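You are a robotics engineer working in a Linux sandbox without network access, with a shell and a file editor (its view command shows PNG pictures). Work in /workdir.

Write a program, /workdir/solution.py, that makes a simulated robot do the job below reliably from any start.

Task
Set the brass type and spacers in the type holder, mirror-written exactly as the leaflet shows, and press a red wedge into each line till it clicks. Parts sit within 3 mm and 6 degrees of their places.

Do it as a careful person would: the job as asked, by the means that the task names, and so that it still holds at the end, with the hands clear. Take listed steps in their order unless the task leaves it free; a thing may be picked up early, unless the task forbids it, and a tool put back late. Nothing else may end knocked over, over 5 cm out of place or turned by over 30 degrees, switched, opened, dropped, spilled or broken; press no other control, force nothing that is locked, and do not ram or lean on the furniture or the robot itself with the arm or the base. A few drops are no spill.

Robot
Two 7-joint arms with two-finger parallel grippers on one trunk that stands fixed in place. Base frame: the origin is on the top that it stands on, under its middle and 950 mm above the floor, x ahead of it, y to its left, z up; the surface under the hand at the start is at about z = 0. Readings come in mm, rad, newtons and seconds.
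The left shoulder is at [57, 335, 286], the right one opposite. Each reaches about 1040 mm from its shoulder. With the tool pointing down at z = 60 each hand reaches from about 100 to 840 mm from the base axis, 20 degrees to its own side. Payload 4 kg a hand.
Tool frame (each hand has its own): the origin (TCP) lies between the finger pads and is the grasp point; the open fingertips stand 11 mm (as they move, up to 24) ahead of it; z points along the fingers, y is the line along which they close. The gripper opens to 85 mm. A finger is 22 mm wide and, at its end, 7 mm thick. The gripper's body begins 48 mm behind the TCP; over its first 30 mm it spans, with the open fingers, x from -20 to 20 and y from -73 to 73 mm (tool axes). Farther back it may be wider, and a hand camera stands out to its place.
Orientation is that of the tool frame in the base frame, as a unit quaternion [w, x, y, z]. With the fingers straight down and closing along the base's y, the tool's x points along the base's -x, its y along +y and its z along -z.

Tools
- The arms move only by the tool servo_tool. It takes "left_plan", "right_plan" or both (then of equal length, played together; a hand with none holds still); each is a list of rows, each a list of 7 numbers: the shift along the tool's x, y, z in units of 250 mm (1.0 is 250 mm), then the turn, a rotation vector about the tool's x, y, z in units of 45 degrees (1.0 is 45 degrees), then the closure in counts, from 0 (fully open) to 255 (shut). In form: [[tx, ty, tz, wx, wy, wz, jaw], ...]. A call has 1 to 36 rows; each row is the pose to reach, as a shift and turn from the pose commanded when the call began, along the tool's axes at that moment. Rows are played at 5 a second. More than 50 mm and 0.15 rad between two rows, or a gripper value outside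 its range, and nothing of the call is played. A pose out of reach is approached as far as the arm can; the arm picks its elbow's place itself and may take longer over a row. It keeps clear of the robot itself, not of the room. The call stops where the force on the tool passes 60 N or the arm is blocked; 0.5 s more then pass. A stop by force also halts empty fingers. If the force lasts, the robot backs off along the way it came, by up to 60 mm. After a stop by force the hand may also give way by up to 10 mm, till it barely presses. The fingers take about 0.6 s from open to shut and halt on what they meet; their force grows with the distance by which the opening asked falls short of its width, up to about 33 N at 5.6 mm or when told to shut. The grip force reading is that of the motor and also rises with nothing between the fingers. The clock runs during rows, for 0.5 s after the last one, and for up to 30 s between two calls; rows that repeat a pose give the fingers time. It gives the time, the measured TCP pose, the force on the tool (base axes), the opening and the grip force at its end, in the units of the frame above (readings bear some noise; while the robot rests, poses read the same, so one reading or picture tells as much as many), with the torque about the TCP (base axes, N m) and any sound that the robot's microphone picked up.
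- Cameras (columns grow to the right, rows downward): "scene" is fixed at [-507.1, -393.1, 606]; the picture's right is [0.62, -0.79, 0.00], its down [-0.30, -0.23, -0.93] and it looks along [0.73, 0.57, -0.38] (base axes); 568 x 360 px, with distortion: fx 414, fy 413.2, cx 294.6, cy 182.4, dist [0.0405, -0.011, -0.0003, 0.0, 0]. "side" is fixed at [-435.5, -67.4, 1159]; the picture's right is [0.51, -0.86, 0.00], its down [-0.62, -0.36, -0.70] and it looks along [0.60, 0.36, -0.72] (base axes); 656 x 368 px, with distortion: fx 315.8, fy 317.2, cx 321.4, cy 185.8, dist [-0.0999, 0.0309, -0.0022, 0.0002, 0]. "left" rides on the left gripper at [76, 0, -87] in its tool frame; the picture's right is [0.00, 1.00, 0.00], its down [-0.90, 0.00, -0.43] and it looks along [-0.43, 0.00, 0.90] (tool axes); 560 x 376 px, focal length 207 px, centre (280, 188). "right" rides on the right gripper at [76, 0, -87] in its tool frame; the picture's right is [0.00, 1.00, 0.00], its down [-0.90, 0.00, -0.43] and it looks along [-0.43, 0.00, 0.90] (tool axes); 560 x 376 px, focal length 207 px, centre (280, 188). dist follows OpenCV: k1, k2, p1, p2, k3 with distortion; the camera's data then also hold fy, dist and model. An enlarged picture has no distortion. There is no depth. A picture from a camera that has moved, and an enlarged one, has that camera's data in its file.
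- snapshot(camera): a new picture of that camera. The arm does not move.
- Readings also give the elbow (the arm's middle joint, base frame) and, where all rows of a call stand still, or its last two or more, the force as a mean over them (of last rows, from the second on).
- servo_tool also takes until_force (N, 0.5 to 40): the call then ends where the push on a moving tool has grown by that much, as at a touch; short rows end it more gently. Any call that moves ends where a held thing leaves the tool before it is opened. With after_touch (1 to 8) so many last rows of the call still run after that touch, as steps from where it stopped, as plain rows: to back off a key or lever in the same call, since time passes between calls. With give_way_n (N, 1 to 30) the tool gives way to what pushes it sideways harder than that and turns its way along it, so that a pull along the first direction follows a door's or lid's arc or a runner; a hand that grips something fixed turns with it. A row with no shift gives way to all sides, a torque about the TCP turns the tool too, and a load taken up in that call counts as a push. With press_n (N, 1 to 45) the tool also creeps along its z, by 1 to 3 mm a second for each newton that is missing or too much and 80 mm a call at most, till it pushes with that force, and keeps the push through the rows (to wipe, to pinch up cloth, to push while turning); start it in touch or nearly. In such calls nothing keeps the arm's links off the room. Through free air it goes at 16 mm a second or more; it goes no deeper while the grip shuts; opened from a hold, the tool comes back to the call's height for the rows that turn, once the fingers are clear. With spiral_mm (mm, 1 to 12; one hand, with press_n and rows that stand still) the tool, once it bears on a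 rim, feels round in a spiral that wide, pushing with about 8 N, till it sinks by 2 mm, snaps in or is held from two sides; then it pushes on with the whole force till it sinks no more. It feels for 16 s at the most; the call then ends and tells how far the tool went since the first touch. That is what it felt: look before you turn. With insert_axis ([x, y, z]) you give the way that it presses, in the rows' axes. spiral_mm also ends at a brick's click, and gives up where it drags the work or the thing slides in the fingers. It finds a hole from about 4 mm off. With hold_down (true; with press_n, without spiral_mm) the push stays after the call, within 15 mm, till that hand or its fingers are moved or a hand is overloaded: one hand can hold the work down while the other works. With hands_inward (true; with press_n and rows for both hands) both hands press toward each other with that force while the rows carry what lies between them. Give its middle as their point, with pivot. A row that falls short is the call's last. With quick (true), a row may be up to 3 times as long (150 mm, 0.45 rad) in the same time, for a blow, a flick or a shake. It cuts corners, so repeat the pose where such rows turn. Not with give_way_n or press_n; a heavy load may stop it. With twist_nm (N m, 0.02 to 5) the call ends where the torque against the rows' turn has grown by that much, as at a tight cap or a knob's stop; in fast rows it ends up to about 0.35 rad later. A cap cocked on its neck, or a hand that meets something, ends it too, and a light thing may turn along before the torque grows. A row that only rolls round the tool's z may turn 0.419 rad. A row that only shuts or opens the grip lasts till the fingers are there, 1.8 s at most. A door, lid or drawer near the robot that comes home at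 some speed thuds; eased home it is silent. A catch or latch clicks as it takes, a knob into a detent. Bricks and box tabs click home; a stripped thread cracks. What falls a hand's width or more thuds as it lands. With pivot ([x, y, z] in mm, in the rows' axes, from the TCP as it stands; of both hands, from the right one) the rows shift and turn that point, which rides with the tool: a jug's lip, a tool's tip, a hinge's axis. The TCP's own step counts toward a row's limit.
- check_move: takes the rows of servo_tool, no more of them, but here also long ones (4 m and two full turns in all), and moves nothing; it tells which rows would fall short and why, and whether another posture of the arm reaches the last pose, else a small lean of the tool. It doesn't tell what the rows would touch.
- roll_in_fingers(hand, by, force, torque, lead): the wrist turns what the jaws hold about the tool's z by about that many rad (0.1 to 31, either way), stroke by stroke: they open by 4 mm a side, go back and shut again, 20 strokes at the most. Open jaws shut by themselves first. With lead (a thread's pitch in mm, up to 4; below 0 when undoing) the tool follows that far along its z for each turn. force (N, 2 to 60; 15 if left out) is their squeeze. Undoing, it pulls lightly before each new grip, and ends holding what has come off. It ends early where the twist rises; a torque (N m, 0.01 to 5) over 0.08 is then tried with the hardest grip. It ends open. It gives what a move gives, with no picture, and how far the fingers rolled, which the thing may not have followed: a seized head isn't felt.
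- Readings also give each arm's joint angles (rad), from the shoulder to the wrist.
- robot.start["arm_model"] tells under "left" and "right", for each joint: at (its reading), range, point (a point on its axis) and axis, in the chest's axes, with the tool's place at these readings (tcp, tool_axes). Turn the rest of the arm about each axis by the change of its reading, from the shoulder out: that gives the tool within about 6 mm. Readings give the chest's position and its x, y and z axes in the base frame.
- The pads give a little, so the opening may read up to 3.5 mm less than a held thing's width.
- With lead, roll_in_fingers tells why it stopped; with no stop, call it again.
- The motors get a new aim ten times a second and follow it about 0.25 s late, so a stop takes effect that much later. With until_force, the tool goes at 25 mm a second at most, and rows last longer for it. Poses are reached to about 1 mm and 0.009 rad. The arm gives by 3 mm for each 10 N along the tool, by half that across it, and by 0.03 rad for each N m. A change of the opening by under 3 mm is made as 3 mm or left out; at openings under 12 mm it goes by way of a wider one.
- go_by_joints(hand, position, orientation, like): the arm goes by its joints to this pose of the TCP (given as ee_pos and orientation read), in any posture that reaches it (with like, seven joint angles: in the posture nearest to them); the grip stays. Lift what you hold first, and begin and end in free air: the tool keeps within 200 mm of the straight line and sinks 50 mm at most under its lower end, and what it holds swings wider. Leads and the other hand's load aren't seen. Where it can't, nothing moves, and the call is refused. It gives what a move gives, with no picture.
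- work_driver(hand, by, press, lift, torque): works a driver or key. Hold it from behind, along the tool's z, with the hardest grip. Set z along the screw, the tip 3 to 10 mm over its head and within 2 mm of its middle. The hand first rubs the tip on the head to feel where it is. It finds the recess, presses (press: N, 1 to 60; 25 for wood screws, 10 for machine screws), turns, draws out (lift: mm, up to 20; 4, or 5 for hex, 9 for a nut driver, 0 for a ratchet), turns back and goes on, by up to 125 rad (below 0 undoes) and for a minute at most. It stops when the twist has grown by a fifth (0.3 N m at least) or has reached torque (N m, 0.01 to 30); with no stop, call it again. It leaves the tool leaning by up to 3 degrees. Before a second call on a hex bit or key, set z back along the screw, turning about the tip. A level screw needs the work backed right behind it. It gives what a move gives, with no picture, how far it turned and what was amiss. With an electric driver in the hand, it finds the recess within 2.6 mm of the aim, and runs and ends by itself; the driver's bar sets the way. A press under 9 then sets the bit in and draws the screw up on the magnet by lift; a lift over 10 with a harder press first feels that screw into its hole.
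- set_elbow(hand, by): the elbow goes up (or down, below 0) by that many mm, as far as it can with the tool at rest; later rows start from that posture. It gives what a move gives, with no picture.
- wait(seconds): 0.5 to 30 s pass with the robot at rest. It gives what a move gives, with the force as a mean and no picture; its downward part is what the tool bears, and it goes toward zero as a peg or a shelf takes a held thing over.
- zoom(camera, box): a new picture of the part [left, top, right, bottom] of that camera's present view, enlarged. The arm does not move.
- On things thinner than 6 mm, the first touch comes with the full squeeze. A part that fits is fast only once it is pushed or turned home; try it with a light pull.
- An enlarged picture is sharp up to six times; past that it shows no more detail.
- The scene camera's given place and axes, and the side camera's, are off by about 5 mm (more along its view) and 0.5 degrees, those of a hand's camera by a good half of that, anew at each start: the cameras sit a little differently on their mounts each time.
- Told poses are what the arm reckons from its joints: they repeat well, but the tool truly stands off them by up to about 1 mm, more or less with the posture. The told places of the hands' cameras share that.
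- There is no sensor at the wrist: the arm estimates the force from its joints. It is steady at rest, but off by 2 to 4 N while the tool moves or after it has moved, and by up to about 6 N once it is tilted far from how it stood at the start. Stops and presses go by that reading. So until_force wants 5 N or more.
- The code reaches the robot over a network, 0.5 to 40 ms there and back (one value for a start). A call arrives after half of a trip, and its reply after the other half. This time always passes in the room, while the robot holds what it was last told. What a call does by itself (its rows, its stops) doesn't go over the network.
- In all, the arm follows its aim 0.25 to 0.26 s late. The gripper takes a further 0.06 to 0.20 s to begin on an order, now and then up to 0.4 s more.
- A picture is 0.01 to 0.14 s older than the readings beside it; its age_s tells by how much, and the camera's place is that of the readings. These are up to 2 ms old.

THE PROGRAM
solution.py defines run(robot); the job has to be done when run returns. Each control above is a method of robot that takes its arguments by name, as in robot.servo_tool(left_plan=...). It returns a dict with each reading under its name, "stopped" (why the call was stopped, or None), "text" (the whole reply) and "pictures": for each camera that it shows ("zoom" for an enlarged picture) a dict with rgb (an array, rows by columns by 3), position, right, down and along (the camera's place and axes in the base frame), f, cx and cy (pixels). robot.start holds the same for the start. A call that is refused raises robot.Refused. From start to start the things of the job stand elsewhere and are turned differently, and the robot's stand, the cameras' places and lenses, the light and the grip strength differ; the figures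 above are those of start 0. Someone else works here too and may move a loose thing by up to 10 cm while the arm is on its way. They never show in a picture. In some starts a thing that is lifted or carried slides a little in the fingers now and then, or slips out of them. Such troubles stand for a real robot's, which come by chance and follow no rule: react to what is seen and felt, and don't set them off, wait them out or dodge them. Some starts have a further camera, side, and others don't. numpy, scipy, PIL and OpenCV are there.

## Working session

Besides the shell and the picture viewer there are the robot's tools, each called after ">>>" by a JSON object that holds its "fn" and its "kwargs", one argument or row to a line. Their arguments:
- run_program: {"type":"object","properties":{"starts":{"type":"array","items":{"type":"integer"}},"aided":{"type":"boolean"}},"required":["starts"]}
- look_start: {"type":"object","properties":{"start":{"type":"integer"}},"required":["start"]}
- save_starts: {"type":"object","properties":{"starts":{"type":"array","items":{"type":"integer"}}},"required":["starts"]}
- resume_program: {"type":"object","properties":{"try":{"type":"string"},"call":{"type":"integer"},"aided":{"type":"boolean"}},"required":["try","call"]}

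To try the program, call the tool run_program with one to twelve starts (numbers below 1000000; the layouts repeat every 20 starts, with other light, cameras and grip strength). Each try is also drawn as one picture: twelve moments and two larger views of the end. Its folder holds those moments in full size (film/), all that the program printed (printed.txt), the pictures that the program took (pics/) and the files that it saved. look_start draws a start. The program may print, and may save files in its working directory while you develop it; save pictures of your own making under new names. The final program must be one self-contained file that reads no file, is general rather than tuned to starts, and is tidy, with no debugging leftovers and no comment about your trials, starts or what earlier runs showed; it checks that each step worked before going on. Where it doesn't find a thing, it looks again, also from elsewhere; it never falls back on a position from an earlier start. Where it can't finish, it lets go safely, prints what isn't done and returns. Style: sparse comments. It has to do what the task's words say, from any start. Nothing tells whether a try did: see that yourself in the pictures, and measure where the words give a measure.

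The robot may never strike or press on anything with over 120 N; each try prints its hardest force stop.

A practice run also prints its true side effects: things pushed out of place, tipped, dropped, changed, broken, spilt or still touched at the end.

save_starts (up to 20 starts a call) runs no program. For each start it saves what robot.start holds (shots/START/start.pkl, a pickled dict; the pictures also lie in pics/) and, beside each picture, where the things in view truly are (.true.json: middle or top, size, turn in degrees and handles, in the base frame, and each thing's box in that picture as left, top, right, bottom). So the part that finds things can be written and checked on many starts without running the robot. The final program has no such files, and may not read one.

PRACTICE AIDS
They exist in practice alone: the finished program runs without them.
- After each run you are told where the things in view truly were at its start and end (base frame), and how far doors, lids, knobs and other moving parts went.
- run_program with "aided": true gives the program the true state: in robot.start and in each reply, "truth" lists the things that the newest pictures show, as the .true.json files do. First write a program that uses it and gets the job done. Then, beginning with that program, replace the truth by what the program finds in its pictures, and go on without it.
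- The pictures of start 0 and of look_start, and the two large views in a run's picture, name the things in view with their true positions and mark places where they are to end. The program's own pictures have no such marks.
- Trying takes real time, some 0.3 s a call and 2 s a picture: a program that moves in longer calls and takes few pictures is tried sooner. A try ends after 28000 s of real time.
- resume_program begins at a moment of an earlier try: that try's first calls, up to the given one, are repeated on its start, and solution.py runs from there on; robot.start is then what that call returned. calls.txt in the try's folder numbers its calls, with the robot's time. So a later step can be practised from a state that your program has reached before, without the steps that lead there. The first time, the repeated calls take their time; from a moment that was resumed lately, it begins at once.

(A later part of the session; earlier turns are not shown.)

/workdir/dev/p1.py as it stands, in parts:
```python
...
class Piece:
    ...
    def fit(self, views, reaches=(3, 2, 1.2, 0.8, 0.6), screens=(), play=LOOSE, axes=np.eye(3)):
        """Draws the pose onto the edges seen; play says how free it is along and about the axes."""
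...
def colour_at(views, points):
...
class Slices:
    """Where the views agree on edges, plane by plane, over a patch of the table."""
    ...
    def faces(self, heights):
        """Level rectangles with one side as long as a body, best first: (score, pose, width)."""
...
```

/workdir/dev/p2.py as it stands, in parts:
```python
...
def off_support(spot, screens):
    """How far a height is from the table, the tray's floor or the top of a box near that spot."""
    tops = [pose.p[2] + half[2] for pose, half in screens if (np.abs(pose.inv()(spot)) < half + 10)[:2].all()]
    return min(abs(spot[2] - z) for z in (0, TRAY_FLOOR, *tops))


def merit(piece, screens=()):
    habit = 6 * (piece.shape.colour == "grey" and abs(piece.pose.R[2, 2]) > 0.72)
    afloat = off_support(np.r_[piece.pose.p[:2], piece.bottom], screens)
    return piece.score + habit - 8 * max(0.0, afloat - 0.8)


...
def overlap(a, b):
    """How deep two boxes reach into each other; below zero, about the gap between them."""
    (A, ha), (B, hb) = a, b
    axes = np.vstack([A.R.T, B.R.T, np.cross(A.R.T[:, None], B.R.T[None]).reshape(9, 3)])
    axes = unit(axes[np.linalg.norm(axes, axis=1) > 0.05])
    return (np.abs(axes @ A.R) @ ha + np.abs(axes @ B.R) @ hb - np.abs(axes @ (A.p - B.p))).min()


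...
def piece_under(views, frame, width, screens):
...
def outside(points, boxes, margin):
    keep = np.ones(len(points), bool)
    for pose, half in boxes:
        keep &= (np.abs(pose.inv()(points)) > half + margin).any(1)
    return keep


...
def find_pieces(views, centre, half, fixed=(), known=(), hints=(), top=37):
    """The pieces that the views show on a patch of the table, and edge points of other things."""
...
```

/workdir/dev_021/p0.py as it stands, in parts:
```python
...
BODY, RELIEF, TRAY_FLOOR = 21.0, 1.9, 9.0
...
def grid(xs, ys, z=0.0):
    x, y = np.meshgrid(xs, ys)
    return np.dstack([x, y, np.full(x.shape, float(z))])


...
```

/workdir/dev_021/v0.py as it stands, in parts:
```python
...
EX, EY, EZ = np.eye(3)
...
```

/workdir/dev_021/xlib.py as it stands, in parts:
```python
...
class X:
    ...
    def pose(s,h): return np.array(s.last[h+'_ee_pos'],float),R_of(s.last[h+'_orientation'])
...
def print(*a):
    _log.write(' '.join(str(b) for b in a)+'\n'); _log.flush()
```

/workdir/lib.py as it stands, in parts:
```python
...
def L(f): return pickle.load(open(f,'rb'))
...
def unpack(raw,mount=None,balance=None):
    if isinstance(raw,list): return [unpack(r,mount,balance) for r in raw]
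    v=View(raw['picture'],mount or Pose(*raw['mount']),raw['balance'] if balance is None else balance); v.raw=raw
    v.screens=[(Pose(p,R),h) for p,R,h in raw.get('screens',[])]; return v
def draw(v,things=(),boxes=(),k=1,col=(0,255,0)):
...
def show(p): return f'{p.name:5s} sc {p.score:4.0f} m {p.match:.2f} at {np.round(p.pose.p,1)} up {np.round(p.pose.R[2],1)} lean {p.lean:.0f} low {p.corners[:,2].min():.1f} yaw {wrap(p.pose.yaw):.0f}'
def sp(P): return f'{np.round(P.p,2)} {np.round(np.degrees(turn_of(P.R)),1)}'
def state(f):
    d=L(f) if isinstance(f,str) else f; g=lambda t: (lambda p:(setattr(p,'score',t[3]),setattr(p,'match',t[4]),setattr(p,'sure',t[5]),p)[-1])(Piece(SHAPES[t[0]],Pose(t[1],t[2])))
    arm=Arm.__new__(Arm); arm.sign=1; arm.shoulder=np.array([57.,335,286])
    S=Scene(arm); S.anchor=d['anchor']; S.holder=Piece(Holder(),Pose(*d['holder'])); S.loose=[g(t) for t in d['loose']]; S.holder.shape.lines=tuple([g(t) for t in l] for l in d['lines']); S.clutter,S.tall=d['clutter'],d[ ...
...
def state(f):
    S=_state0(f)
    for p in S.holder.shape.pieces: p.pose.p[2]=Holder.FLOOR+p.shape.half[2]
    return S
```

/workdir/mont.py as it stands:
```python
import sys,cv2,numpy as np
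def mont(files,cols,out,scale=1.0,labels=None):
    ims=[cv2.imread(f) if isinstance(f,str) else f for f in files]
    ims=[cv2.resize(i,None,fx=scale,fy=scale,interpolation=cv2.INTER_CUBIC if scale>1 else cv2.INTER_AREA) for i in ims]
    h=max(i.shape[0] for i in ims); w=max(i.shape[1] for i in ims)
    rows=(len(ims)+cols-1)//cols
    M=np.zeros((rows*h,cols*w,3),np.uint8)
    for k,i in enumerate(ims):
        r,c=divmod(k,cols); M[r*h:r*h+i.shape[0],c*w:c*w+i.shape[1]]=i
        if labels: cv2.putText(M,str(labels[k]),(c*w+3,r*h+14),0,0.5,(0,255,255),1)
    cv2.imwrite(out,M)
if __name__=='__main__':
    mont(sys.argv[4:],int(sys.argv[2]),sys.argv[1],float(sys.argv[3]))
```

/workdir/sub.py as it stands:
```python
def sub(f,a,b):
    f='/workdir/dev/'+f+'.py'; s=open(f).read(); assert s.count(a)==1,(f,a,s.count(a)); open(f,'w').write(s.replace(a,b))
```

```bash
cd /workdir; cat dev/p3.py; cat t23.py; cat mk.sh; cut -c1-200 dev/e10s.py; cat dev/dbg.py
```

```text
class Holder:
    """The holder and the pieces set in it, about its base's middle: x toward the plain end, y toward the first line."""

    name, colour, glyph, half = "holder", None, None, np.array([92.5, 44, 12.5])
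    TOP, FLOOR, END, LANES, LANE = 25.0, 16.0, 80.5, (24.0, -24.0), 10.8

    def __init__(self):
        self.lines = [], []
        self.channels = [rectangle(-self.END, self.END, y - self.LANE, y + self.LANE, self.TOP) for y in self.LANES]
        self.strip = rectangle(-89.6, -82.75, -38, 38, self.TOP)
        self.corners = np.vstack([rectangle(-92.5, 92.5, -44, 44, z) for z in (0, self.TOP)])
        rims = strokes([e for corners in self.channels for e in loop(corners)], 2.0, 1.0)
        paint = strokes(loop(self.strip), 2.0, 1.0)
        self.marks = (*(np.concatenate(pair) for pair in zip(rims, paint)), np.vstack([np.cross(EZ, rims[1]), 0 * paint[1]]))
        walls = [(0, 0, 92.5, 13.2), (0, 39.4, 92.5, 4.6), (0, -39.4, 92.5, 4.6), (86.5, 0, 6, 44), (-86.5, 0, 6, 44)]
        self.frame = [(Pose([x, y, self.TOP / 2]), np.array([a, b, self.TOP / 2])) for x, y, a, b in walls]
        self.frame.append((Pose([0, 0, self.FLOOR / 2]), np.array([92.5, 44, self.FLOOR / 2])))

    @property
    def pieces(self):
        return [*self.lines[0], *self.lines[1]]

    @property
    def boxes(self):
        return self.frame + [piece.box for piece in self.pieces]

    @property
    def skin(self):
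        top = grid(np.linspace(-92, 92, 47), np.linspace(-43, 43, 23), self.TOP).reshape(-1, 3)
        top[(np.abs(top[:, 0]) < self.END) & (np.abs(np.abs(top[:, 1]) - self.LANES[0]) < self.LANE), 2] = self.FLOOR
        return np.vstack([top, self.marks[0]] + [piece.pose(piece.shape.skin) for piece in self.pieces])

    def filled_to(self, line):
        return min((piece.pose.p[0] - piece.shape.half[0] for piece in self.lines[line]), default=99)

    def outline(self, eye):
        points, bare = self.marks[0], np.ones(len(self.marks[0]), bool)
        for line, y in enumerate(self.LANES):
            end = self.filled_to(line) - 4
            bare &= (np.abs(points[:, 1] - y) > 12) | (points[:, 0] < max(end, -82))
        parts = [[part[bare] for part in self.marks]]
        for piece in self.pieces:
            points, along, lengths, dark = piece.shape.outline(eye - piece.pose.p)
            top = points[:, 2] > piece.shape.half[2] - 0.1
            parts.append([points[top] + piece.pose.p, along[top], 0.25 * lengths[top], dark[top]])
        return [np.concatenate(part) for part in zip(*parts)]

    def slot(self, shape, line):
        """Where the line's next piece goes."""
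        start = min(self.END, self.filled_to(line))
        x = (start - self.END) / 2 if shape.name == "wedge" else start - shape.half[0]
        return Pose([x, self.LANES[line], self.FLOOR + shape.half[2]])

    def slack(self, line):
        """By how much the line could be pushed together."""
        return max(0.0, self.END - sum(2 * piece.shape.half[0] for piece in self.lines[line]) - self.filled_to(line))

    def add(self, shape, line, x):
        """Notes a piece as set at x, and those before it as pushed along by it."""
        pieces = self.lines[line]
        pieces.append(Piece(shape, Pose([x, self.LANES[line], self.FLOOR + shape.half[2]])))
        pieces[-1].sure = True
        widths = np.array([2 * piece.shape.half[0] for piece in pieces])
        packed = self.END - np.cumsum(widths) + widths / 2
        gaps = np.clip(packed - [piece.pose.p[0] for piece in pieces], 0, None)
        for piece, x in zip(pieces, packed - np.minimum.accumulate(gaps[::-1])[::-1]):
            piece.pose.p[0] = x


def spot_holder(holder, view, centre, half, yaws=range(0, 360, 4)):
    """The holder's rough pose and likeness, from a top view of it with the pieces set so far."""
    step = 2.0
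    drawing = np.full((97, 97, 3), 130, np.float32)
    paints = [(c, (30, 30, 30)) for c in holder.channels] + [(holder.strip, (150, 25, 25))]
    for piece in holder.pieces:
        paints.append((piece.corners[:4], {"brass": (125, 95, 45), "grey": (140, 140, 140), "red": (150, 25, 25)}[piece.shape.colour]))
    for corners, colour in paints:
        cv2.fillPoly(drawing, [np.int32(16 * (corners[:, :2] / step + 48))], colour, shift=4)
    mask = cv2.fillPoly(np.zeros((97, 97), np.float32), [np.int32(holder.corners[:4, :2] / step + 48)], 1)
    xs, ys = (np.arange(c - h - 96, c + h + 97, step) for c, h in zip(centre, half))
    points = grid(xs, ys, holder.TOP)
    mix = np.float32([[0.3, 0.5, 0.2], [1.5, -1.5, 0]])
    photo = cv2.transform(np.where(view.sees(points)[..., None], view.sample(view.rgb, points), np.float32(100)), mix)
    drawing = cv2.GaussianBlur(cv2.transform(drawing, mix), (0, 0), 0.8)
    best = (-1.0, None)
    for yaw in yaws:
        turn = cv2.getRotationMatrix2D((48, 48), -yaw, 1)
        pattern, where = cv2.warpAffine(drawing, turn, (97, 97)), np.round(cv2.warpAffine(mask, turn, (97, 97)))
        likeness = np.nan_to_num(cv2.matchTemplate(photo, pattern, cv2.TM_CCOEFF_NORMED, mask=where), posinf=0, neginf=0)
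        row, col = np.unravel_index(np.where(likeness <= 1, likeness, 0).argmax(), likeness.shape)
        if likeness[row, col] > best[0]:
            best = likeness[row, col], Pose([xs[col + 48], ys[row + 48], 0], about(EZ, yaw))
    return best


def calibrate(views, holder):
    """Finds how the camera truly sits on the hand, and the holder's pose, from views all round it."""
    spots = [spot_holder(holder.shape, view, holder.pose.p[:2], (20, 20), [holder.pose.yaw])[1].p for view in views]
    A = np.vstack([np.c_[np.eye(2), -view.told.R[:2, :2]] for view in views])
    rough = np.linalg.lstsq(A, np.concatenate([spot[:2] for spot in spots]), rcond=None)[0]
    holder.pose, mount = Pose([*rough[:2], 0], about(EZ, holder.pose.yaw)), Pose([*rough[2:], 0])
    stiffness = np.array([4, 4, 6, 0.008, 0.008, 0.008, 1e3, 1e3, 0.1, 0.002, 0.002, 1e3]) ** -2.0
    for reach in (4, 4, 3, 2, 1.2, 0.8, 0.6, 0.6):
        state = np.r_[mount.p, turn_of(mount.R), holder.pose.p * EZ, np.cross(EZ, holder.pose.R[:, 2])]
        A, b = np.diag(stiffness), -stiffness * state
        for view in views:
            view.pose = view.told * mount
            points, normal, offset, clarity, lengths = holder.evidence(view, reach, ())
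            weight = lengths * clarity ** 2 / (1 + (2 * offset / reach) ** 2)
            J = np.c_[-normal @ view.pose.R, -np.cross(points - view.pose.p, normal) @ view.pose.R,
                      normal, np.cross(points - holder.pose.p, normal)]
            A, b = A + J.T @ (J * weight[:, None]), b + J.T @ (weight * offset)
        step = np.linalg.solve(A, b).reshape(4, 3)
        mount, holder.pose = mount * Pose(step[0], spin(step[1])), holder.pose.moved(step[2], step[3])
    for view in views:
        view.pose = view.told * mount
    holder.judge(views)
    return mount


# ---------------------------------------------------------------- moving

DOWN = np.diag([-1.0, 1.0, -1.0])
TIP, WRIST, UPPER_ARM, FOREARM = 24.0, 333.5, 420.8, 314.3
FINGER = (11, 0, 7.5, 0, 24), (7, 0, 13.5, 7, 24), (11, 0, 15, 24, 40), (14, 4, 34, 40, 58), (20, -4, 48, 58, 72)
CAMERA = Pose([76, 0, -87 - TIP], np.array([[0, 1, 0], [-0.902, 0, -0.432], [-0.432, 0, 0.902]]).T)


def hand_at(p, yaw, tilt=0.0):
    """A fingertip pose; yaw 0 has the camera toward the robot, and a tilt above 0 raises the camera."""
    return Pose(p, about(EZ, yaw) @ DOWN @ about(EY, tilt))


def hand_boxes(gap):
    """The fingers, their links, the gripper's body, the wrist and the camera about the fingertips' middle."""
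    parts = [(0, side * (gap + inner + outer) / 2, x, (outer - inner) / 2, low, high) for side in (-1, 1)
             for x, inner, outer, low, high in FINGER]
    parts += [(0, 0, 22, 70, 72, 102), (0, 0, 48, 48, 102, 380), (50, 0, 50, 50, 98, 160)]
    return [(Pose([x, y, -(low + high) / 2]), np.array([wide, deep, (high - low) / 2])) for x, y, wide, deep, low, high in parts]


class Arm:
    """One arm; its poses are those of the point between the fingertips."""

    def __init__(self, robot, side):
        self.robot, self.side = robot, side
        self.sign = 1 if side == "left" else -1
        self.shoulder = np.array([57.0, 335 * self.sign, 286])
        self.lens = robot.start["pictures"][side]
        self.mount, self.balance, self.offsets = Pose(), 1.0, []
        self.jaw, self.clicked, self.trail = 0, False, []
        self.note(robot.start)

    def note(self, reply, aim=None):
        """Takes in the readings, and keeps track of the pose commanded, from which rows count."""
        w, x, y, z = reply[self.side + "_orientation"]
        self.pose = Pose(reply[self.side + "_ee_pos"], Rotation.from_quat([x, y, z, w]).as_matrix()) * Pose(TIP * EZ)
        if aim is None or reply["stopped"] or self.miss(aim) > 3:
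            aim = self.pose
        self.aim = aim.moved(0.15 * (self.pose.p - aim.p), 0.15 * turn_of(self.pose.R @ aim.R.T))
        self.gap, self.joints = reply[self.side + "_grip_width"], np.degrees(reply[self.side + "_joint angles"])
        self.elbow, self.stopped = reply[self.side + "_elbow"], reply.get("stopped")
        self.listen(reply)
        self.force = np.array(reply[self.side + "_ft_force"])

    def listen(self, reply):
        sounds = [line for line in reply.get("text", "").splitlines() if line.startswith("heard")]
        self.clicked |= any("snap" in sound or "click" in sound for sound in sounds)

    def twist(self, pose):
        """How far the hand is wound up from the end of its last joint's travel, in degrees."""
        return self.sign * (pose.yaw - bearing(pose(-WRIST * EZ) - self.shoulder)) % 360

    def highest_elbow(self, pose):
        arm = pose(-WRIST * EZ) - self.shoulder
        span, way = np.linalg.norm(arm), unit(arm)
        ahead = min((UPPER_ARM ** 2 - FOREARM ** 2 + span ** 2) / (2 * span), UPPER_ARM)
        return self.shoulder + ahead * way + np.sqrt(UPPER_ARM ** 2 - ahead ** 2) * unit(EZ - way[2] * way)

    def strain(self, pose, spare=0.0):
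        """How awkward a pose is for the arm; endless if it is out of reach."""
        wrist = pose(-WRIST * EZ)
        forearm = unit(wrist - self.highest_elbow(pose))
        hinge = unit(np.cross(forearm, pose.R[:, 2]))
        bend, swivel = np.degrees(np.arccos(np.clip([forearm @ pose.R[:, 2], hinge @ unit(np.cross(EZ, forearm))], -1, 1)))
        simple = 180 - self.twist(pose)
        roll = max(abs(simple), abs(simple + wrap(self.sign * (bearing(hinge @ pose.R * [1, -1, 0]) - 90) - simple)))
        if not 250 + spare < np.linalg.norm(wrist - self.shoulder) < 724 - spare or bend > 107 or roll > 166:
            return np.inf
        return 0.08 * max(0, roll - 90) + 0.2 * max(0, roll - 140) + 0.5 * max(0, 22 - bend) + 0.3 * max(0, swivel - 80)

    def reaches(self, pose, spare=0.0):
        return self.strain(pose, spare) < np.inf

    def pointing_down(self, pose, p):
        """The upright pose at p in which the last joint is wound as far as in this pose."""
        return hand_at(p, bearing(p - self.shoulder) + self.sign * self.twist(pose))

    def route(self, goal, height):
        """Corners of a level way to above the goal; a leaning hand is righted before it turns, lest the wrist flip."""
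        a, b = (Pose([*pose.p[:2], height], pose.R) for pose in (self.pose, goal))
        if abs(self.twist(a) - self.twist(b)) < 25 or max(a.R[2, 2], b.R[2, 2]) < -0.95:
            return [a, b]
        return [a, self.pointing_down(a, 0.75 * a.p + 0.25 * b.p), self.pointing_down(b, 0.25 * a.p + 0.75 * b.p), b]

    def path(self, goals, step, start=None):
        """Poses along straight lines through the goals, turning the way that the last joint allows."""
        at, path = start or self.aim, []
        wound = self.twist(at)
        wound += 360 * round((180 - self.joints[6] - wound) / 360)
        for goal in goals:
            swing = wrap(bearing(goal(-WRIST * EZ) - self.shoulder) - bearing(at(-WRIST * EZ) - self.shoulder))
            shortest = wrap(self.twist(goal) - wound)
            end = wound + shortest if abs(shortest) < 25 or self.wrist_flipped else self.twist(goal)
            turn = self.sign * (end - wound) + swing
            a, b = (turn_of(about(EZ, -pose.yaw) @ pose.R @ DOWN) for pose in (at, goal))
            angle = np.hypot(np.radians(turn), np.linalg.norm(b - a))
            n = int(max((np.linalg.norm(goal.p - at.p) + TIP * np.linalg.norm(b - a)) / step, angle / 0.135)) + 1
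            path += [Pose(at.p + k * (goal.p - at.p), about(EZ, at.yaw + k * turn) @ spin(a + k * (b - a)) @ DOWN)
                     for k in np.arange(1, n + 1) / n]
            at, wound = goal, end
        return path

    def move(self, *goals, gap=None, step=40.0, rest=0, **options):
        """Goes through the goals; tells whether it went all the way."""
        if gap is not None:
            self.jaw = float(np.clip(255 * (1 - gap / 85.2), 0, 255))
        path = self.path(goals, step) or [self.aim]
        self.trail = [self.aim, *path]
        path += path[-1:] * rest
        while path:
            origin, rows = (self.aim * Pose(-TIP * EZ)).inv(), []
            while path and len(rows) < 36:
                row = origin * path[0] * Pose(-TIP * EZ)
                if angle_of(row.R) > 170:
                    break
                rows.append([*map(float, row.p / 250), *map(float, turn_of(row.R) / (np.pi / 4)), self.jaw])
                aim = path.pop(0)
            self.note(self.robot.servo_tool(**{self.side + "_plan": rows}, **options), aim)
            if self.stopped or self.miss(aim) > 6 and "press_n" not in options:
                return False
        return True

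    def way_back(self):
        """The poses of the last move, from where it got to back to where it began."""
        return self.trail[np.argmin([self.miss(pose) for pose in self.trail])::-1]

    def miss(self, goal):
        return np.linalg.norm(goal.p - self.pose.p) + 0.5 * angle_of(goal.R @ self.pose.R.T)

    @property
    def wrist_flipped(self):
        return abs(self.joints[4]) > 90 and self.joints[5] < 0

    def raise_elbow(self):
        if self.highest_elbow(self.pose)[2] - self.elbow[2] > 45:
            with suppress(self.robot.Refused):
                self.note(self.robot.set_elbow(hand=self.side, by=200))

    def unwind(self, goal):
        """Goes by the joints to a goal in free air, into the plain posture with the elbow up."""
        tcp = goal * Pose(-TIP * EZ)
        x, y, z, w = Rotation.from_matrix(tcp.R).as_quat().tolist()
        like = np.radians([-bearing(tcp.p - self.shoulder), 10, 0, 95, 0, 75, 180 - self.twist(goal)])
        with suppress(self.robot.Refused):
            self.note(self.robot.go_by_joints(hand=self.side, position=tcp.p.tolist(), orientation=[w, x, y, z], like=like.tolist()))

    def picture(self, points):
        """An enlarged view that takes in the points."""
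        size = np.array(self.lens["rgb"].shape[1::-1])
        q = (self.pose * CAMERA * self.mount).inv()(points)
        uv = [self.lens["cx"], self.lens["cy"]] + self.lens["f"] * q[:, :2] / np.maximum(q[:, 2:], 1)
        low, high = np.clip(uv.min(0), 0, size), np.clip(uv.max(0), 0, size)
        half = max(*(high - low) / size, 1 / 6) * size / 2
        mid = np.clip((low + high) / 2, half, size - half)
        reply = self.robot.zoom(camera=self.side, box=[*map(float, mid - half), *map(float, mid + half)])
        self.listen(reply)
        picture = reply["pictures"]["zoom"]
        # The camera's told place is brought into step with the hand's.
        self.offsets.append((self.pose * CAMERA).p - picture["position"])
        view = View(dict(picture, position=picture["position"] + np.mean(self.offsets, 0)), self.mount, self.balance)
        hand = self.pose * Pose((TIP - np.interp(self.gap, [22, 45, 85], [24, 22, 11])) * -EZ)
        view.screens = [(hand * pose, half + 1) for pose, half in hand_boxes(self.gap)[:2 * len(FINGER)]]
        return view
from lib import *
import re
runs=sys.argv[1:]
for d in runs:
    lg=open(d+'/log.txt').read()
    for m in re.finditer(r'\[(\d+) \d+\] LOST (\w+)',lg):
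        c,name=int(m[1]),m[2]
        fs=[f for f in sorted(glob.glob(d+'/survey*')) if int(f[-8:-4])>c]
        if not fs: continue
        s=L(fs[0]); S=state(s['state']); V=unpack(s['views']); tiles=s['tiles']; half=np.array([112,90]); t=time.time()
        known=[p for p in S.loose if p.sure and (np.abs(p.pose.p[:2]-tiles[0])<half+30).all()]
        found,_=find_pieces(V,tiles[0],half,[S.holder]+known,[],(),s['top'])
        print(d[-2:],c,name,'%.0fs'%(time.time()-t),[show(p) for p in found if np.linalg.norm(p.pose.p[:2]-tiles[0])<110],flush=True)
#!/bin/bash
cd /workdir; cat dev/p0.py dev/p1.py dev/p2.py dev/p3.py dev/p4.py dev/p5.py $(for f in "$@"; do echo dev/$f.py; done) > solution.py; python -m py_compile solution.py; wc -l solution.py
_insert = Job.insert
_done = set()
def _ins(self, line):
    shape = self.held.shape
    if shape.name in ('I', 'thin') and shape.name not in _done:
        _done.add(shape.name); arm = self.arm; H = self.scene.holder.pose
        slot = self.forme.slot(shape, line).moved([-24.5, 0, 0])
        self.line_up(slot, [0, 0, 28])
        self.go(self.scene.holder.pose * slot.moved([0, 0, 1]) * self.held.pose.inv(), until_force=7, step=5)
        self.release(); self.go(gap=0)
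        at = lambda x, z: hand_at(H(slot.p * [1, 1, 0] + [x, 0, z]), bearing(-H.R[:, 0]))
        self.go(at(-19, 55)); self.go(at(-19, 32)); self.go(at(3, 32), step=8); self.go(at(3, 70))
        log('TOPPLED', shape.name)
        self.last_seen = self.to_search = H(slot.p)
        raise Mishap
    return _insert(self, line)
Job.insert = _ins
def run(robot):
    try:
        job = Job(Spy(robot)); load_state(job, STATE)
        job.set_lines(); print(job.faults()); job.withdraw()
    except Exception: log(_tb.format_exc()); print('CRASH')
import base64 as _b
STATE = _pickle.loads(_b.b64decode(b'gASVNBQAAAAAAAB9lCiMBGNhbGyUS4aMBW1vdW50lIwWbnVtcHkuX2NvcmUubXVsdGlhcnJheZSMDF9yZWNvbnN0cnVjdJSTlIwFbnVtcHmUjAduZGFycmF5lJOUSwCFlEMBYpSHlFKUKEsBSwOFlGgGjAVkdHlwZZS


import pickle as _pickle, time as _time, traceback as _tb
np.set_printoptions(precision=2, suppress=True, linewidth=250)
_log = open('log.txt', 'a'); _t0 = _time.time(); _count = [0]
def log(*a):
    _log.write('[%d %.0f] ' % (_count[0], _time.time() - _t0) + ' '.join('%.2f' % b if isinstance(b, (float, np.floating)) else str(b) for b in a) + '\n'); _log.flush()
def keep(name, thing):
    _pickle.dump(thing, open(name + '.pkl', 'wb'))
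def pack(views):
    return [v.raw for v in views]
_view_init = View.__init__
def _init(self, picture, mount, balance=1.0):
    _view_init(self, picture, mount, balance); self.raw = dict(picture=picture, mount=(mount.p, mount.R), balance=balance, call=_count[0])
View.__init__ = _init
_picture = Arm.picture
def _pic(self, points):
    v = _picture(self, points); v.raw.update(screens=[(p.p, p.R, h) for p, h in v.screens], hand=(self.pose.p, self.pose.R), gap=self.gap)
    keep('view%04d' % _count[0], v.raw); return v
Arm.picture = _pic
class Spy:
    def __init__(self, robot):
        self._r = robot; self.start = dict(robot.start); self.Refused = robot.Refused
        if 'left' not in self.start.get('pictures', {}):
            r = robot.snapshot(camera='left'); _count[0] += 1
            self.start['pictures'] = dict(left=r['pictures']['left'], right=r['pictures']['left'])
            if 'left_ee_pos' not in self.start: self.start.update({k: v for k, v in robot.wait(seconds=0.5).items() if k != 'pictures'}); _count[0] += 1
    def __getattr__(self, name):
        def call(**kw):
            _count[0] += 1; r = getattr(self._r, name)(**kw)
            if 'left_ee_pos' in r:
                odd = [l for l in r['text'].split('\n') if not l.startswith(('left_', 'right_', 'chest', 'head pan', 'clock', 'truth', 'left joints', 'right joints')) and 'joints allow' not in l]
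                with open('moves.txt', 'a') as f: f.write(f"{_count[0]} {name} {len(kw.get('left_plan', []))} t {r['clock']} p {r['left_ee_pos']} F {r['left_ft_force']} w {r['left_grip_width']} j {r['left_joint angles']} el {r['left_elbow']} {odd or ''}\n")
                if odd and name == 'servo_tool' and not any('as much as was asked' in l for l in odd): log('TEXT', odd)
            return r
        return call

def show(p): return f'{p.name} sc {p.score:.0f} m {p.match:.2f} at {np.round(p.pose.p,1)} up {np.round(p.pose.R[2],1)} lean {p.lean:.0f} low {p.corners[:,2].min():.1f} yaw {wrap(p.pose.yaw):.0f}'
def sp(P): return f'{np.round(P.p,2)} {np.round(np.degrees(turn_of(P.R)),1)}'
def snapshot(job):
    S = job.scene; f = lambda p: (p.name, p.pose.p.copy(), p.pose.R.copy(), p.score, p.match, p.sure)
    return dict(call=_count[0], mount=(job.arm.mount.p, job.arm.mount.R), balance=job.arm.balance, jaw=job.arm.jaw, anchor=S.anchor,
         holder=(S.holder.pose.p, S.holder.pose.R), loose=[f(p) for p in S.loose], lines=[[f(p) for p in l] for l in job.forme.lines], clutter=S.clutter, tall=S.tall, give=job.pad_give)
def save_state(job, tag):
    keep('state_%s_%04d' % (tag, _count[0]), snapshot(job))
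def load_state(job, d):
    def g(t):
        p = Piece(SHAPES[t[0]], Pose(t[1], t[2])); p.score, p.match, p.sure = t[3:]; return p
    S = job.scene; _count[0] += d['call']; job.arm.mount = Pose(*d['mount']); job.arm.balance = d['balance']; job.arm.jaw = d['jaw']; S.anchor = d['anchor']
    S.holder = Piece(job.forme, Pose(*d['holder'])); S.loose = [g(t) for t in d['loose']]; job.forme.lines = tuple([g(t) for t in l] for l in d['lines']); S.clutter, S.tall = d['clutter'], d['tall']; job.pad_give = d.get('give', [])
_run = run
def run(robot):
    try: _run(Spy(robot))
    except Exception: log(_tb.format_exc()); print('CRASH')
```

```bash
cd /workdir; cat > t27.py <<'E'
from lib import *
d='runs/023_start67'
s=L(d+'/near0372.pkl'); S=state(s['state']); V=unpack(s['views'])
print(s['spot'],s['top'])
I=[p for p in S.loose if p.name=='I'][0]
print(show(I))
ims=[draw(v,[I],k=1) for v in V]
cv2.imwrite('o.png',np.vstack([np.hstack(ims[:2]),np.hstack(ims[2:])]))
screens=S.holder.boxes
p=Piece(I.shape,I.pose).fit(V,(2,1.2,.8,.6),screens); print(show(p), merit(p,screens), [round(overlap(p.box,b),1) for b in screens])
print(colour_at(V,I.pose.p+grid([-4,0,4],[-4,0,4]).reshape(-1,3)))
found,_=find_pieces(V,s['spot'][:2],np.array([30,30]),[S.holder],[],[s['spot']],s['top'])
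print([show(p) for p in found])
sl=Slices(V,s['spot'][:2],np.array([30,30]))
for sc,fr,w in sl.faces(np.arange(7.5,s['top'],1.5))[:12]:
    print(round(sc,2),sp(fr),w, outside(fr.p[None],screens,3)[0], off_support(fr.p-17*EZ,screens))
E
python t27.py
```

```text
[373.14 213.37  21.24] 66
I     sc   29 m 0.77 at [373.1 213.4  21.2] up [ 1. -0. -0.] lean 3 low 16.0 yaw 90
I     sc   29 m 0.74 at [373.2 213.   21.3] up [ 1. -0. -0.] lean 2 low 16.6 yaw 90 28.977636674899372 [np.float64(-0.5), np.float64(0.3), np.float64(-48.5), np.float64(-85.4), np.float64(-53.9), np.float64(-0.4), np.float64(-68.7), np.float64(-51.5), np.float64(-34.8), np.float64(-16.7), np.float64(-1.4)]
brass
[]
0.69 [373.14 214.07  24.  ] [0. 0. 0.] 21.0 True 2.0
0.57 [373.14 193.07  37.5 ] [ 0.  0. 90.] 12.6 False 4.2927918693655585
0.5 [371.74 211.97  30.  ] [0. 0. 0.] 21.0 True 3.2072081306344415
0.5 [373.14 216.17  18.  ] [0. 0. 0.] 18.2 False 1.0
0.48 [375.94 209.87  36.  ] [ 0.  0. 90.] 19.599999999999998 True 2.7927918693655585
0.43 [374.54 191.67  43.5 ] [ 0.  0. 90.] 12.6 True 1.3375181048978995
0.42 [376.64 218.27  12.  ] [ 0.  0. 90.] 22.4 False 5.0
0.42 [373.14 233.67  25.5 ] [ 0.  0. 90.] 19.599999999999998 True 0.5
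0.41 [371.04 193.77  30.  ] [ 0.  0. 90.] 11.2 False 3.2072081306344415
0.41 [369.64 209.87  37.5 ] [ 0.  0. 90.] 19.599999999999998 True 4.2927918693655585
0.39 [369.64 218.27  12.  ] [0. 0. 0.] 22.4 False 5.0
0.35 [373.14 207.77  25.5 ] [ 0.  0. 90.] 8.399999999999999 True 0.5
```

View /workdir/o.png

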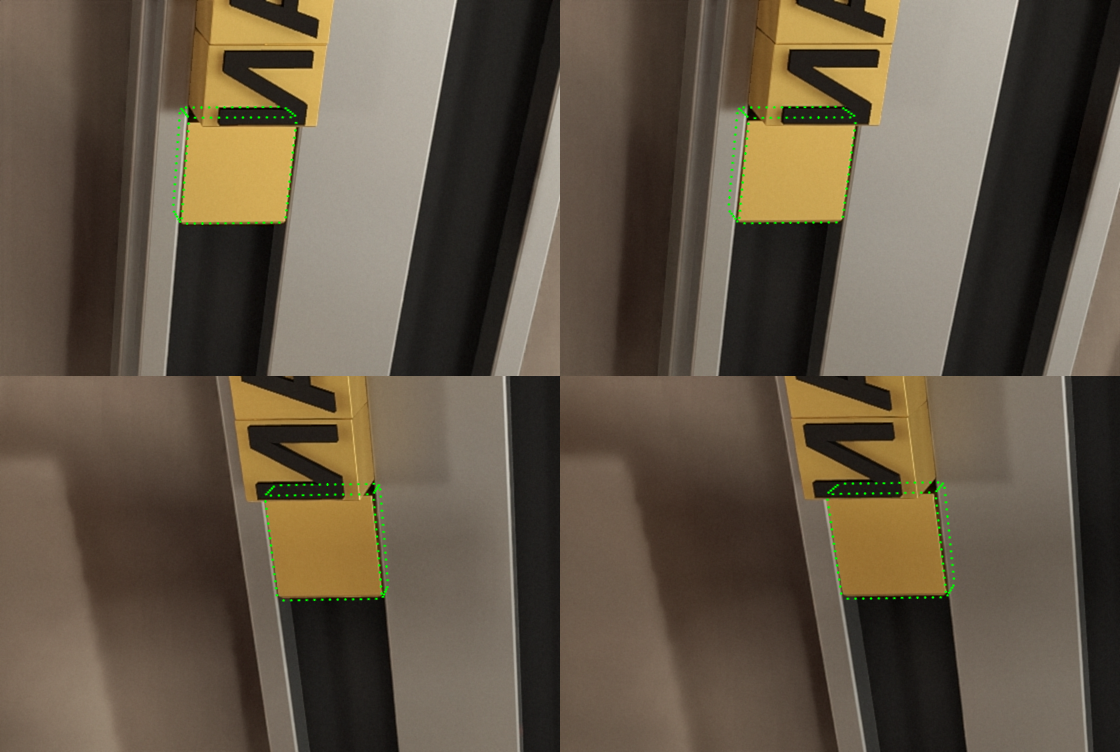

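```bash
cd /workdir; python - <<'E'
from sub import sub
sub('p2','''    return min(abs(spot[2] - z) for z in (0, TRAY_FLOOR, *tops))
''','''    levels = np.array([(*spot[:2], z) for z in (0, TRAY_FLOOR, *tops)])
    return np.abs(levels[outside(levels + EZ, screens, 0), 2] - spot[2]).min(initial=99)
''')
E
python t27.py | head -6
cat > t28.py <<'E'
from lib import *
d='runs/023_start67'
for f in ('survey0160','survey0237'):
    s=L(f'{d}/{f}.pkl'); S=state(s['state']); V=unpack(s['views']); tiles=s['tiles']; half=np.array([112,90]); t=time.time()
    centre, reach = (tiles.max(0) + tiles.min(0)) / 2, np.ptp(tiles, axis=0) / 2 + half
    found,_=find_pieces(V,centre,reach,[S.holder],[p for p in S.loose if p.sure and (np.abs(p.pose.p[:2]-centre)<reach).all()],(),s['top'])
    print(f,S.anchor,tiles[0],s['top'],'%.0fs'%(time.time()-t),[show(p) for p in found if not p.sure],flush=True)
E
python t28.py
```

```text
[373.14 213.37  21.24] 66
I     sc   29 m 0.77 at [373.1 213.4  21.2] up [ 1. -0. -0.] lean 3 low 16.0 yaw 90
I     sc   29 m 0.74 at [373.2 213.   21.3] up [ 1. -0. -0.] lean 2 low 16.6 yaw 90 28.977636674899372 [np.float64(-0.5), np.float64(0.3), np.float64(-48.5), np.float64(-85.4), np.float64(-53.9), np.float64(-0.4), np.float64(-68.7), np.float64(-51.5), np.float64(-34.8), np.float64(-16.7), np.float64(-1.4)]
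brass
['I     sc   29 m 0.74 at [373.2 213.1  21.3] up [-1.  0.  0.] lean 1 low 16.6 yaw -90']
0.69 [373.14 214.07  24.  ] [0. 0. 0.] 21.0 True 9.207208130634442
survey0160 [350. 192.] [373.06 228.46] 66 10s []
survey0237 [350. 192.] [280.  27.] 66 67s ['wedge sc   50 m 0.62 at [316.5 -92.3  15.8] up [-1. -0. -0.] lean 2 low 9.0 yaw -167', 'wedge sc   48 m 0.73 at [320.1  -6.8  20.3] up [0. 0. 1.] lean 1 low 9.6 yaw -93', 'wide  sc   44 m 0.62 at [208.6 -68.1   6.7] up [0.  0.1 1. ] lean 4 low -4.0 yaw -1']
```

```bash
cd /workdir; cat > t29.py <<'E'
from lib import *
d='runs/023_start67'
s0=L(d+'/near0372.pkl'); S0=state(s0['state']); I=[p for p in S0.loose if p.name=='I'][0]
s=L(d+'/survey0160.pkl'); S=state(s['state']); V=unpack(s['views'])
ims=[draw(v,[I],k=1) for v in V]
cv2.imwrite('o.png',np.vstack([np.hstack(ims[:2]),np.hstack(ims[2:])]))
screens=S.holder.boxes
p=Piece(I.shape,I.pose).fit(V,(2,1.2,.8,.6),screens); print(show(p), merit(p,screens))
sl=Slices(V,s['tiles'][0],np.array([112,90]))
for sc,fr,w in sl.faces(np.arange(7.5,s['top'],1.5)):
    if np.linalg.norm(fr.p-I.pose.p)<12: 
        q=piece_under(V,fr,w,screens)
        print(round(sc,2),sp(fr),w, outside(fr.p[None],screens,3)[0], off_support(fr.p-17*EZ,screens), q and show(q))
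for v in V: print(v.pose.p)
E
python t29.py
```

```text
I     sc   30 m 0.75 at [373.1 213.2  21.7] up [ 1. -0.  0.] lean 1 low 17.1 yaw 90 28.406643007594198
0.63 [373.06 213.76  27.  ] [ 0.  0. 90.] 21.0 True 6.046125069587777 None
0.45 [373.06 215.86  21.  ] [0. 0. 0.] 19.599999999999998 True 12.046125069587777 I     sc   30 m 0.75 at [373.1 213.2  21.7] up [ 1. -0.  0.] lean 2 low 16.8 yaw 90
0.4 [377.26 211.66  31.5 ] [0. 0. 0.] 26.599999999999998 True 1.5461250695877773 None
0.4 [375.86 217.96  15.  ] [0. 0. 0.] 22.4 False 18.046125069587777 None
0.32 [373.06 206.76  27.  ] [ 0.  0. 90.] 7.0 True 6.046125069587777 None
0.32 [369.56 217.96  15.  ] [0. 0. 0.] 22.4 False 18.046125069587777 None
0.31 [373.06 220.06  25.5 ] [ 0.  0. 90.] 8.399999999999999 True 7.546125069587777 None
0.26 [379.36 213.76  25.5 ] [0. 0. 0.] 8.399999999999999 True 7.546125069587777 None
0.25 [366.76 213.76  25.5 ] [0. 0. 0.] 8.399999999999999 True 7.546125069587777 None
[428.02 139.65 271.34]
[442.11 126.42 270.69]
[315.91 112.7  271.71]
[301.7  140.87 271.81]
```

View /workdir/o.png

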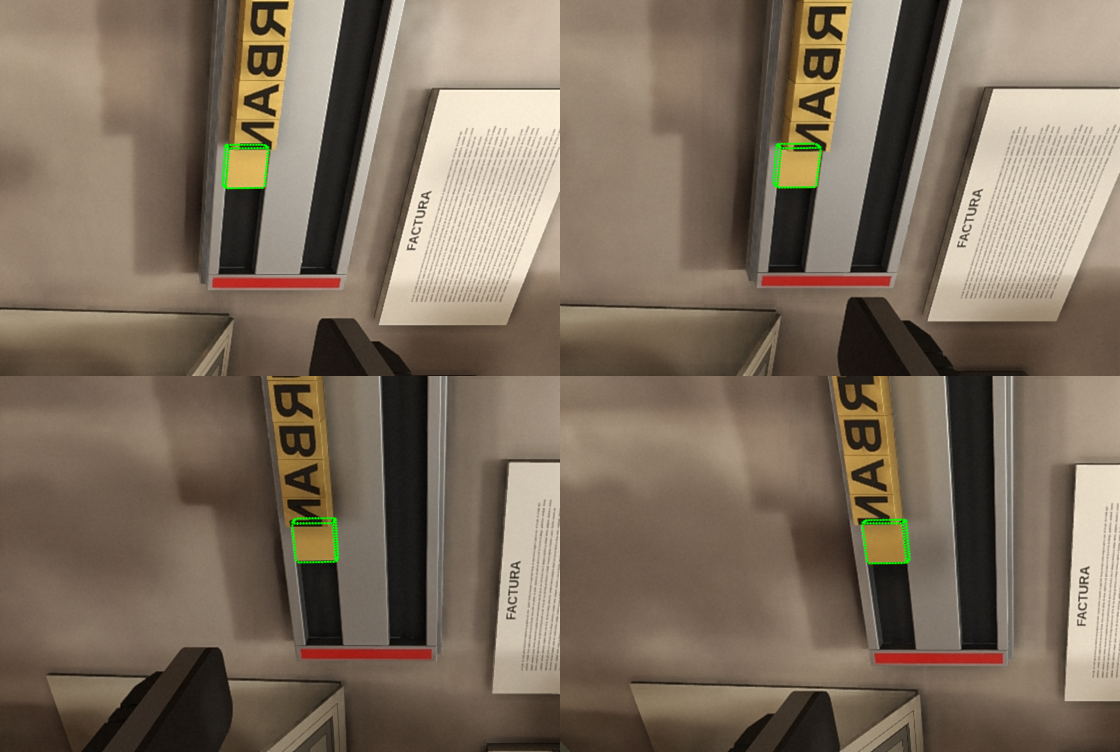

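```bash
cd /workdir; python - <<'E'
from sub import sub
sub('p2','off_support(frame.p - 17 * EZ, screens) < 12','off_support(frame.p - 16 * EZ, screens) < 13')
E
./mk.sh dbg e10s
```

```text
1893 solution.py
```

>>> {"fn": "resume_program", "kwargs": {
  "try": "021_start67",
  "call": 134
}}

```text
start 67: the program ran to its end; ended at 1288 s after 650 calls; force stops 0; side effects: none; picture: runs/024_start67/film.png
truly, at the start (base frame, mm): type holder middle [348.0, 197.0, 13.0], turned -90.0 degrees; brass letter u middle [354.0, -55.0, 21.0], turned -40.0 degrees; brass letter r middle [462.0, -17.0, 21.0], turned -121.0 degrees; brass letter b middle [369.0, 28.0, 21.0], turned 97.0 degrees; brass letter a middle [438.0, 81.0, 12.0], turned -32.0 degrees; brass letter n middle [413.0, -14.0, 21.0], turned -94.0 degrees; brass letter i middle [319.0, -135.0, 21.0], turned -132.0 degrees; brass letter s middle [364.0, -124.0, 21.0], turned 155.0 degrees; brass letter m middle [448.0, -177.0, 21.0], turned -94.0 degrees; brass letter o middle [410.0, -54.0, 21.0], turned -94.0 degrees; wide spacer middle [355.0, -170.0, 19.0], turned -94.0 degrees; brass letter t middle [366.0, -10.0, 21.0], turned -94.0 degrees; brass letter o middle [407.0, -93.0, 21.0], turned -94.0 degrees; brass letter m middle [416.0, 26.0, 21.0], turned -94.0 degrees; brass letter o middle [404.0, -133.0, 21.0], turned -94.0 degrees; thin spacer middle [267.0, -26.0, 10.0], turned 163.0 degrees
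truly, at the end (base frame, mm): type holder middle [348.0, 197.0, 13.0], turned -90.0 degrees; brass letter u middle [372.0, 124.0, 28.0], turned -90.0 degrees; brass letter r middle [372.0, 141.0, 28.0], turned -90.0 degrees; brass letter b middle [372.0, 158.0, 28.0], turned -90.0 degrees; brass letter a middle [372.0, 176.0, 28.0], turned -90.0 degrees; brass letter n middle [372.0, 192.0, 28.0], turned -90.0 degrees; brass letter i middle [372.0, 204.0, 28.0], turned 90.0 degrees; brass letter s middle [372.0, 217.0, 28.0], turned -90.0 degrees; brass letter m middle [324.0, 186.0, 28.0], turned -90.0 degrees; brass letter o middle [372.0, 253.0, 28.0], turned -91.0 degrees; wide spacer middle [324.0, 130.0, 26.0], turned -90.0 degrees; brass letter t middle [324.0, 151.0, 28.0], turned -90.0 degrees; brass letter o middle [324.0, 167.0, 28.0], turned -90.0 degrees; brass letter m middle [372.0, 234.0, 28.0], turned -90.0 degrees; brass letter o middle [324.0, 205.0, 28.0], turned -90.0 degrees; thin spacer middle [324.0, 218.0, 26.0], turned -90.0 degrees
[]
```

```bash
cd /workdir; grep -nE "=====|TOPPLED|drag|MISHAP|LOST|examined|plan " runs/024_start67/log.txt | cut -c1-170 | sed -n 1,60p
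```

```text
1:[135 1] ===== I
2:[135 1] plan I 5.93 ('[-7.8   0.    1.25] [180.   0.   0.]', 72, 29.0, np.True_) None
7:[151 85] TOPPLED I
8:[151 85] MISHAP File "solution.py", line 1884, in _ins
9:[151 85] ===== I
15:[175 229]   examined I sc 29 m 0.77 at [373.2 213.4  21.1] up [-1.  0.  0.] lean 3 low 16.1 yaw -91 True
16:[175 230] plan I inf None None
17:[177 246] drag touch [372.97 219.6   24.5 ] [-0.3  0.6  2.3]
18:[178 262] dragged [373.77 253.    24.4 ] [-2.3 -3.   8.8]
19:[179 265] ===== I
23:[217 528]   examined wide sc 45 m 0.59 at [323.1  33.3  19.5] up [ 0. -0.  1.] lean 1 low 9.3 yaw 86 True
24:[225 616]   examined wide sc 48 m 0.60 at [ 355.3 -169.6   19.4] up [ 0. -0.  1.] lean 1 low 9.2 yaw 86 True
25:[233 688]   examined thin sc 39 m 0.65 at [267.3 -25.8  10.3] up [ 0. -0.  1.] lean 0 low 0.3 yaw 163 True
36:[351 1633]   examined I sc 72 m 0.65 at [373.3 246.8  21.4] up [-1.  0.  0.] lean 2 low 16.5 yaw -91 True
37:[351 1633] plan I 127.70 ('[-2.36 -5.21  0.  ] [80.3 48.3 48.3]', 62, 32.4, np.True_) [475.  162.    4.4] [ 110.4   29.6 -110.4]
42:[363 1719] ===== I
44:[374 1784]   examined I sc 81 m 0.67 at [475.7 163.1   5.2] up [-1. -0.  0.] lean 2 low 0.4 yaw -151 True
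45:[374 1785] plan I 59.11 ('[3.51 0.   1.26] [  -0. -125.   -0.]', 41, 30.0, np.True_) [475.   207.    10.75] [ -0.  -0. -90.]
50:[387 1899] ===== I
51:[398 1941]   examined I sc 138 m 0.69 at [475.3 206.4  12. ] up [ 0. -0.  1.] lean 0 low 1.1 yaw 90 True
52:[398 1941] plan I 5.93 ('[-7.8   0.    1.25] [180.   0.   0.]', 72, 29.0, np.True_) None
61:[412 2008] ===== I
62:[412 2008] ===== S
63:[412 2008] plan S 11.87 ('[-6.89  0.    4.1 ] [178.5   0.  -23.5]', 103, 29.0, np.True_) None
72:[427 2086] ===== S
73:[427 2086] ===== M
74:[427 2086] plan M 2.77 ('[-2.6   0.    1.25] [180.   0.   0.]', 176, 29.0, np.True_) None
83:[441 2151] ===== M
84:[441 2151] ===== O
85:[441 2152] plan O 2.77 ('[-2.97  0.    1.25] [180.   0.   0.]', 170, 29.0, np.True_) None
94:[455 2236] ===== O
95:[455 2236] ===== wedge
96:[464 2281]   examined wedge sc 40 m 0.59 at [320.2  -6.8  20.6] up [0. 0. 1.] lean 0 low 9.9 yaw -94 True
97:[464 2281] plan wedge 4.04 ('[-5.75  0.    1.15] [180.   0.   0.]', 111, 29.0, np.True_) None
105:[477 2424] ===== wedge
110:[482 2472] ===== wide
111:[482 2472] plan wide 2.58 ('[0. 0. 2.] [180.   0.   0.]', 172, 29.0, np.True_) None
120:[496 2539] ===== wide
121:[496 2539] ===== T
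122:[496 2539] plan T 3.71 ('[-5.1   0.    1.25] [180.   0.   0.]', 124, 29.0, np.True_) None
131:[510 2596] ===== T
132:[510 2596] ===== O
133:[510 2596] plan O 2.77 ('[-2.97  0.    1.25] [180.   0.   0.]', 170, 29.0, np.True_) None
142:[524 2657] ===== O
143:[524 2657] ===== M
144:[524 2657] plan M 2.77 ('[-2.6   0.    1.25] [180.   0.   0.]', 176, 29.0, np.True_) None
153:[538 2716] ===== M
154:[538 2716] ===== O
155:[538 2716] plan O 2.77 ('[-2.97  0.    1.25] [180.   0.   0.]', 170, 29.0, np.True_) None
164:[552 2777] ===== O
165:[552 2777] ===== thin
166:[552 2777] plan thin 7.14 ('[-8.35  0.    0.5 ] [180.   0.   0.]', 59, 29.0, np.True_) None
171:[568 2829] TOPPLED thin
172:[568 2829] MISHAP File "solution.py", line 1884, in _ins
173:[568 2829] ===== thin
178:[590 2981]   examined thin sc 29 m 0.76 at [325.3 228.7  21.7] up [ 1. -0.  0.] lean 3 low 17.3 yaw 89 True
179:[590 2981] plan thin inf None None
180:[592 3011] drag touch [324.87 234.43  23.7 ] [-1.5  1.3  2.4]
181:[593 3024] dragged [326.33 263.17  23.4 ] [-0.9 -1.1  8.7]
182:[594 3026] ===== thin
```

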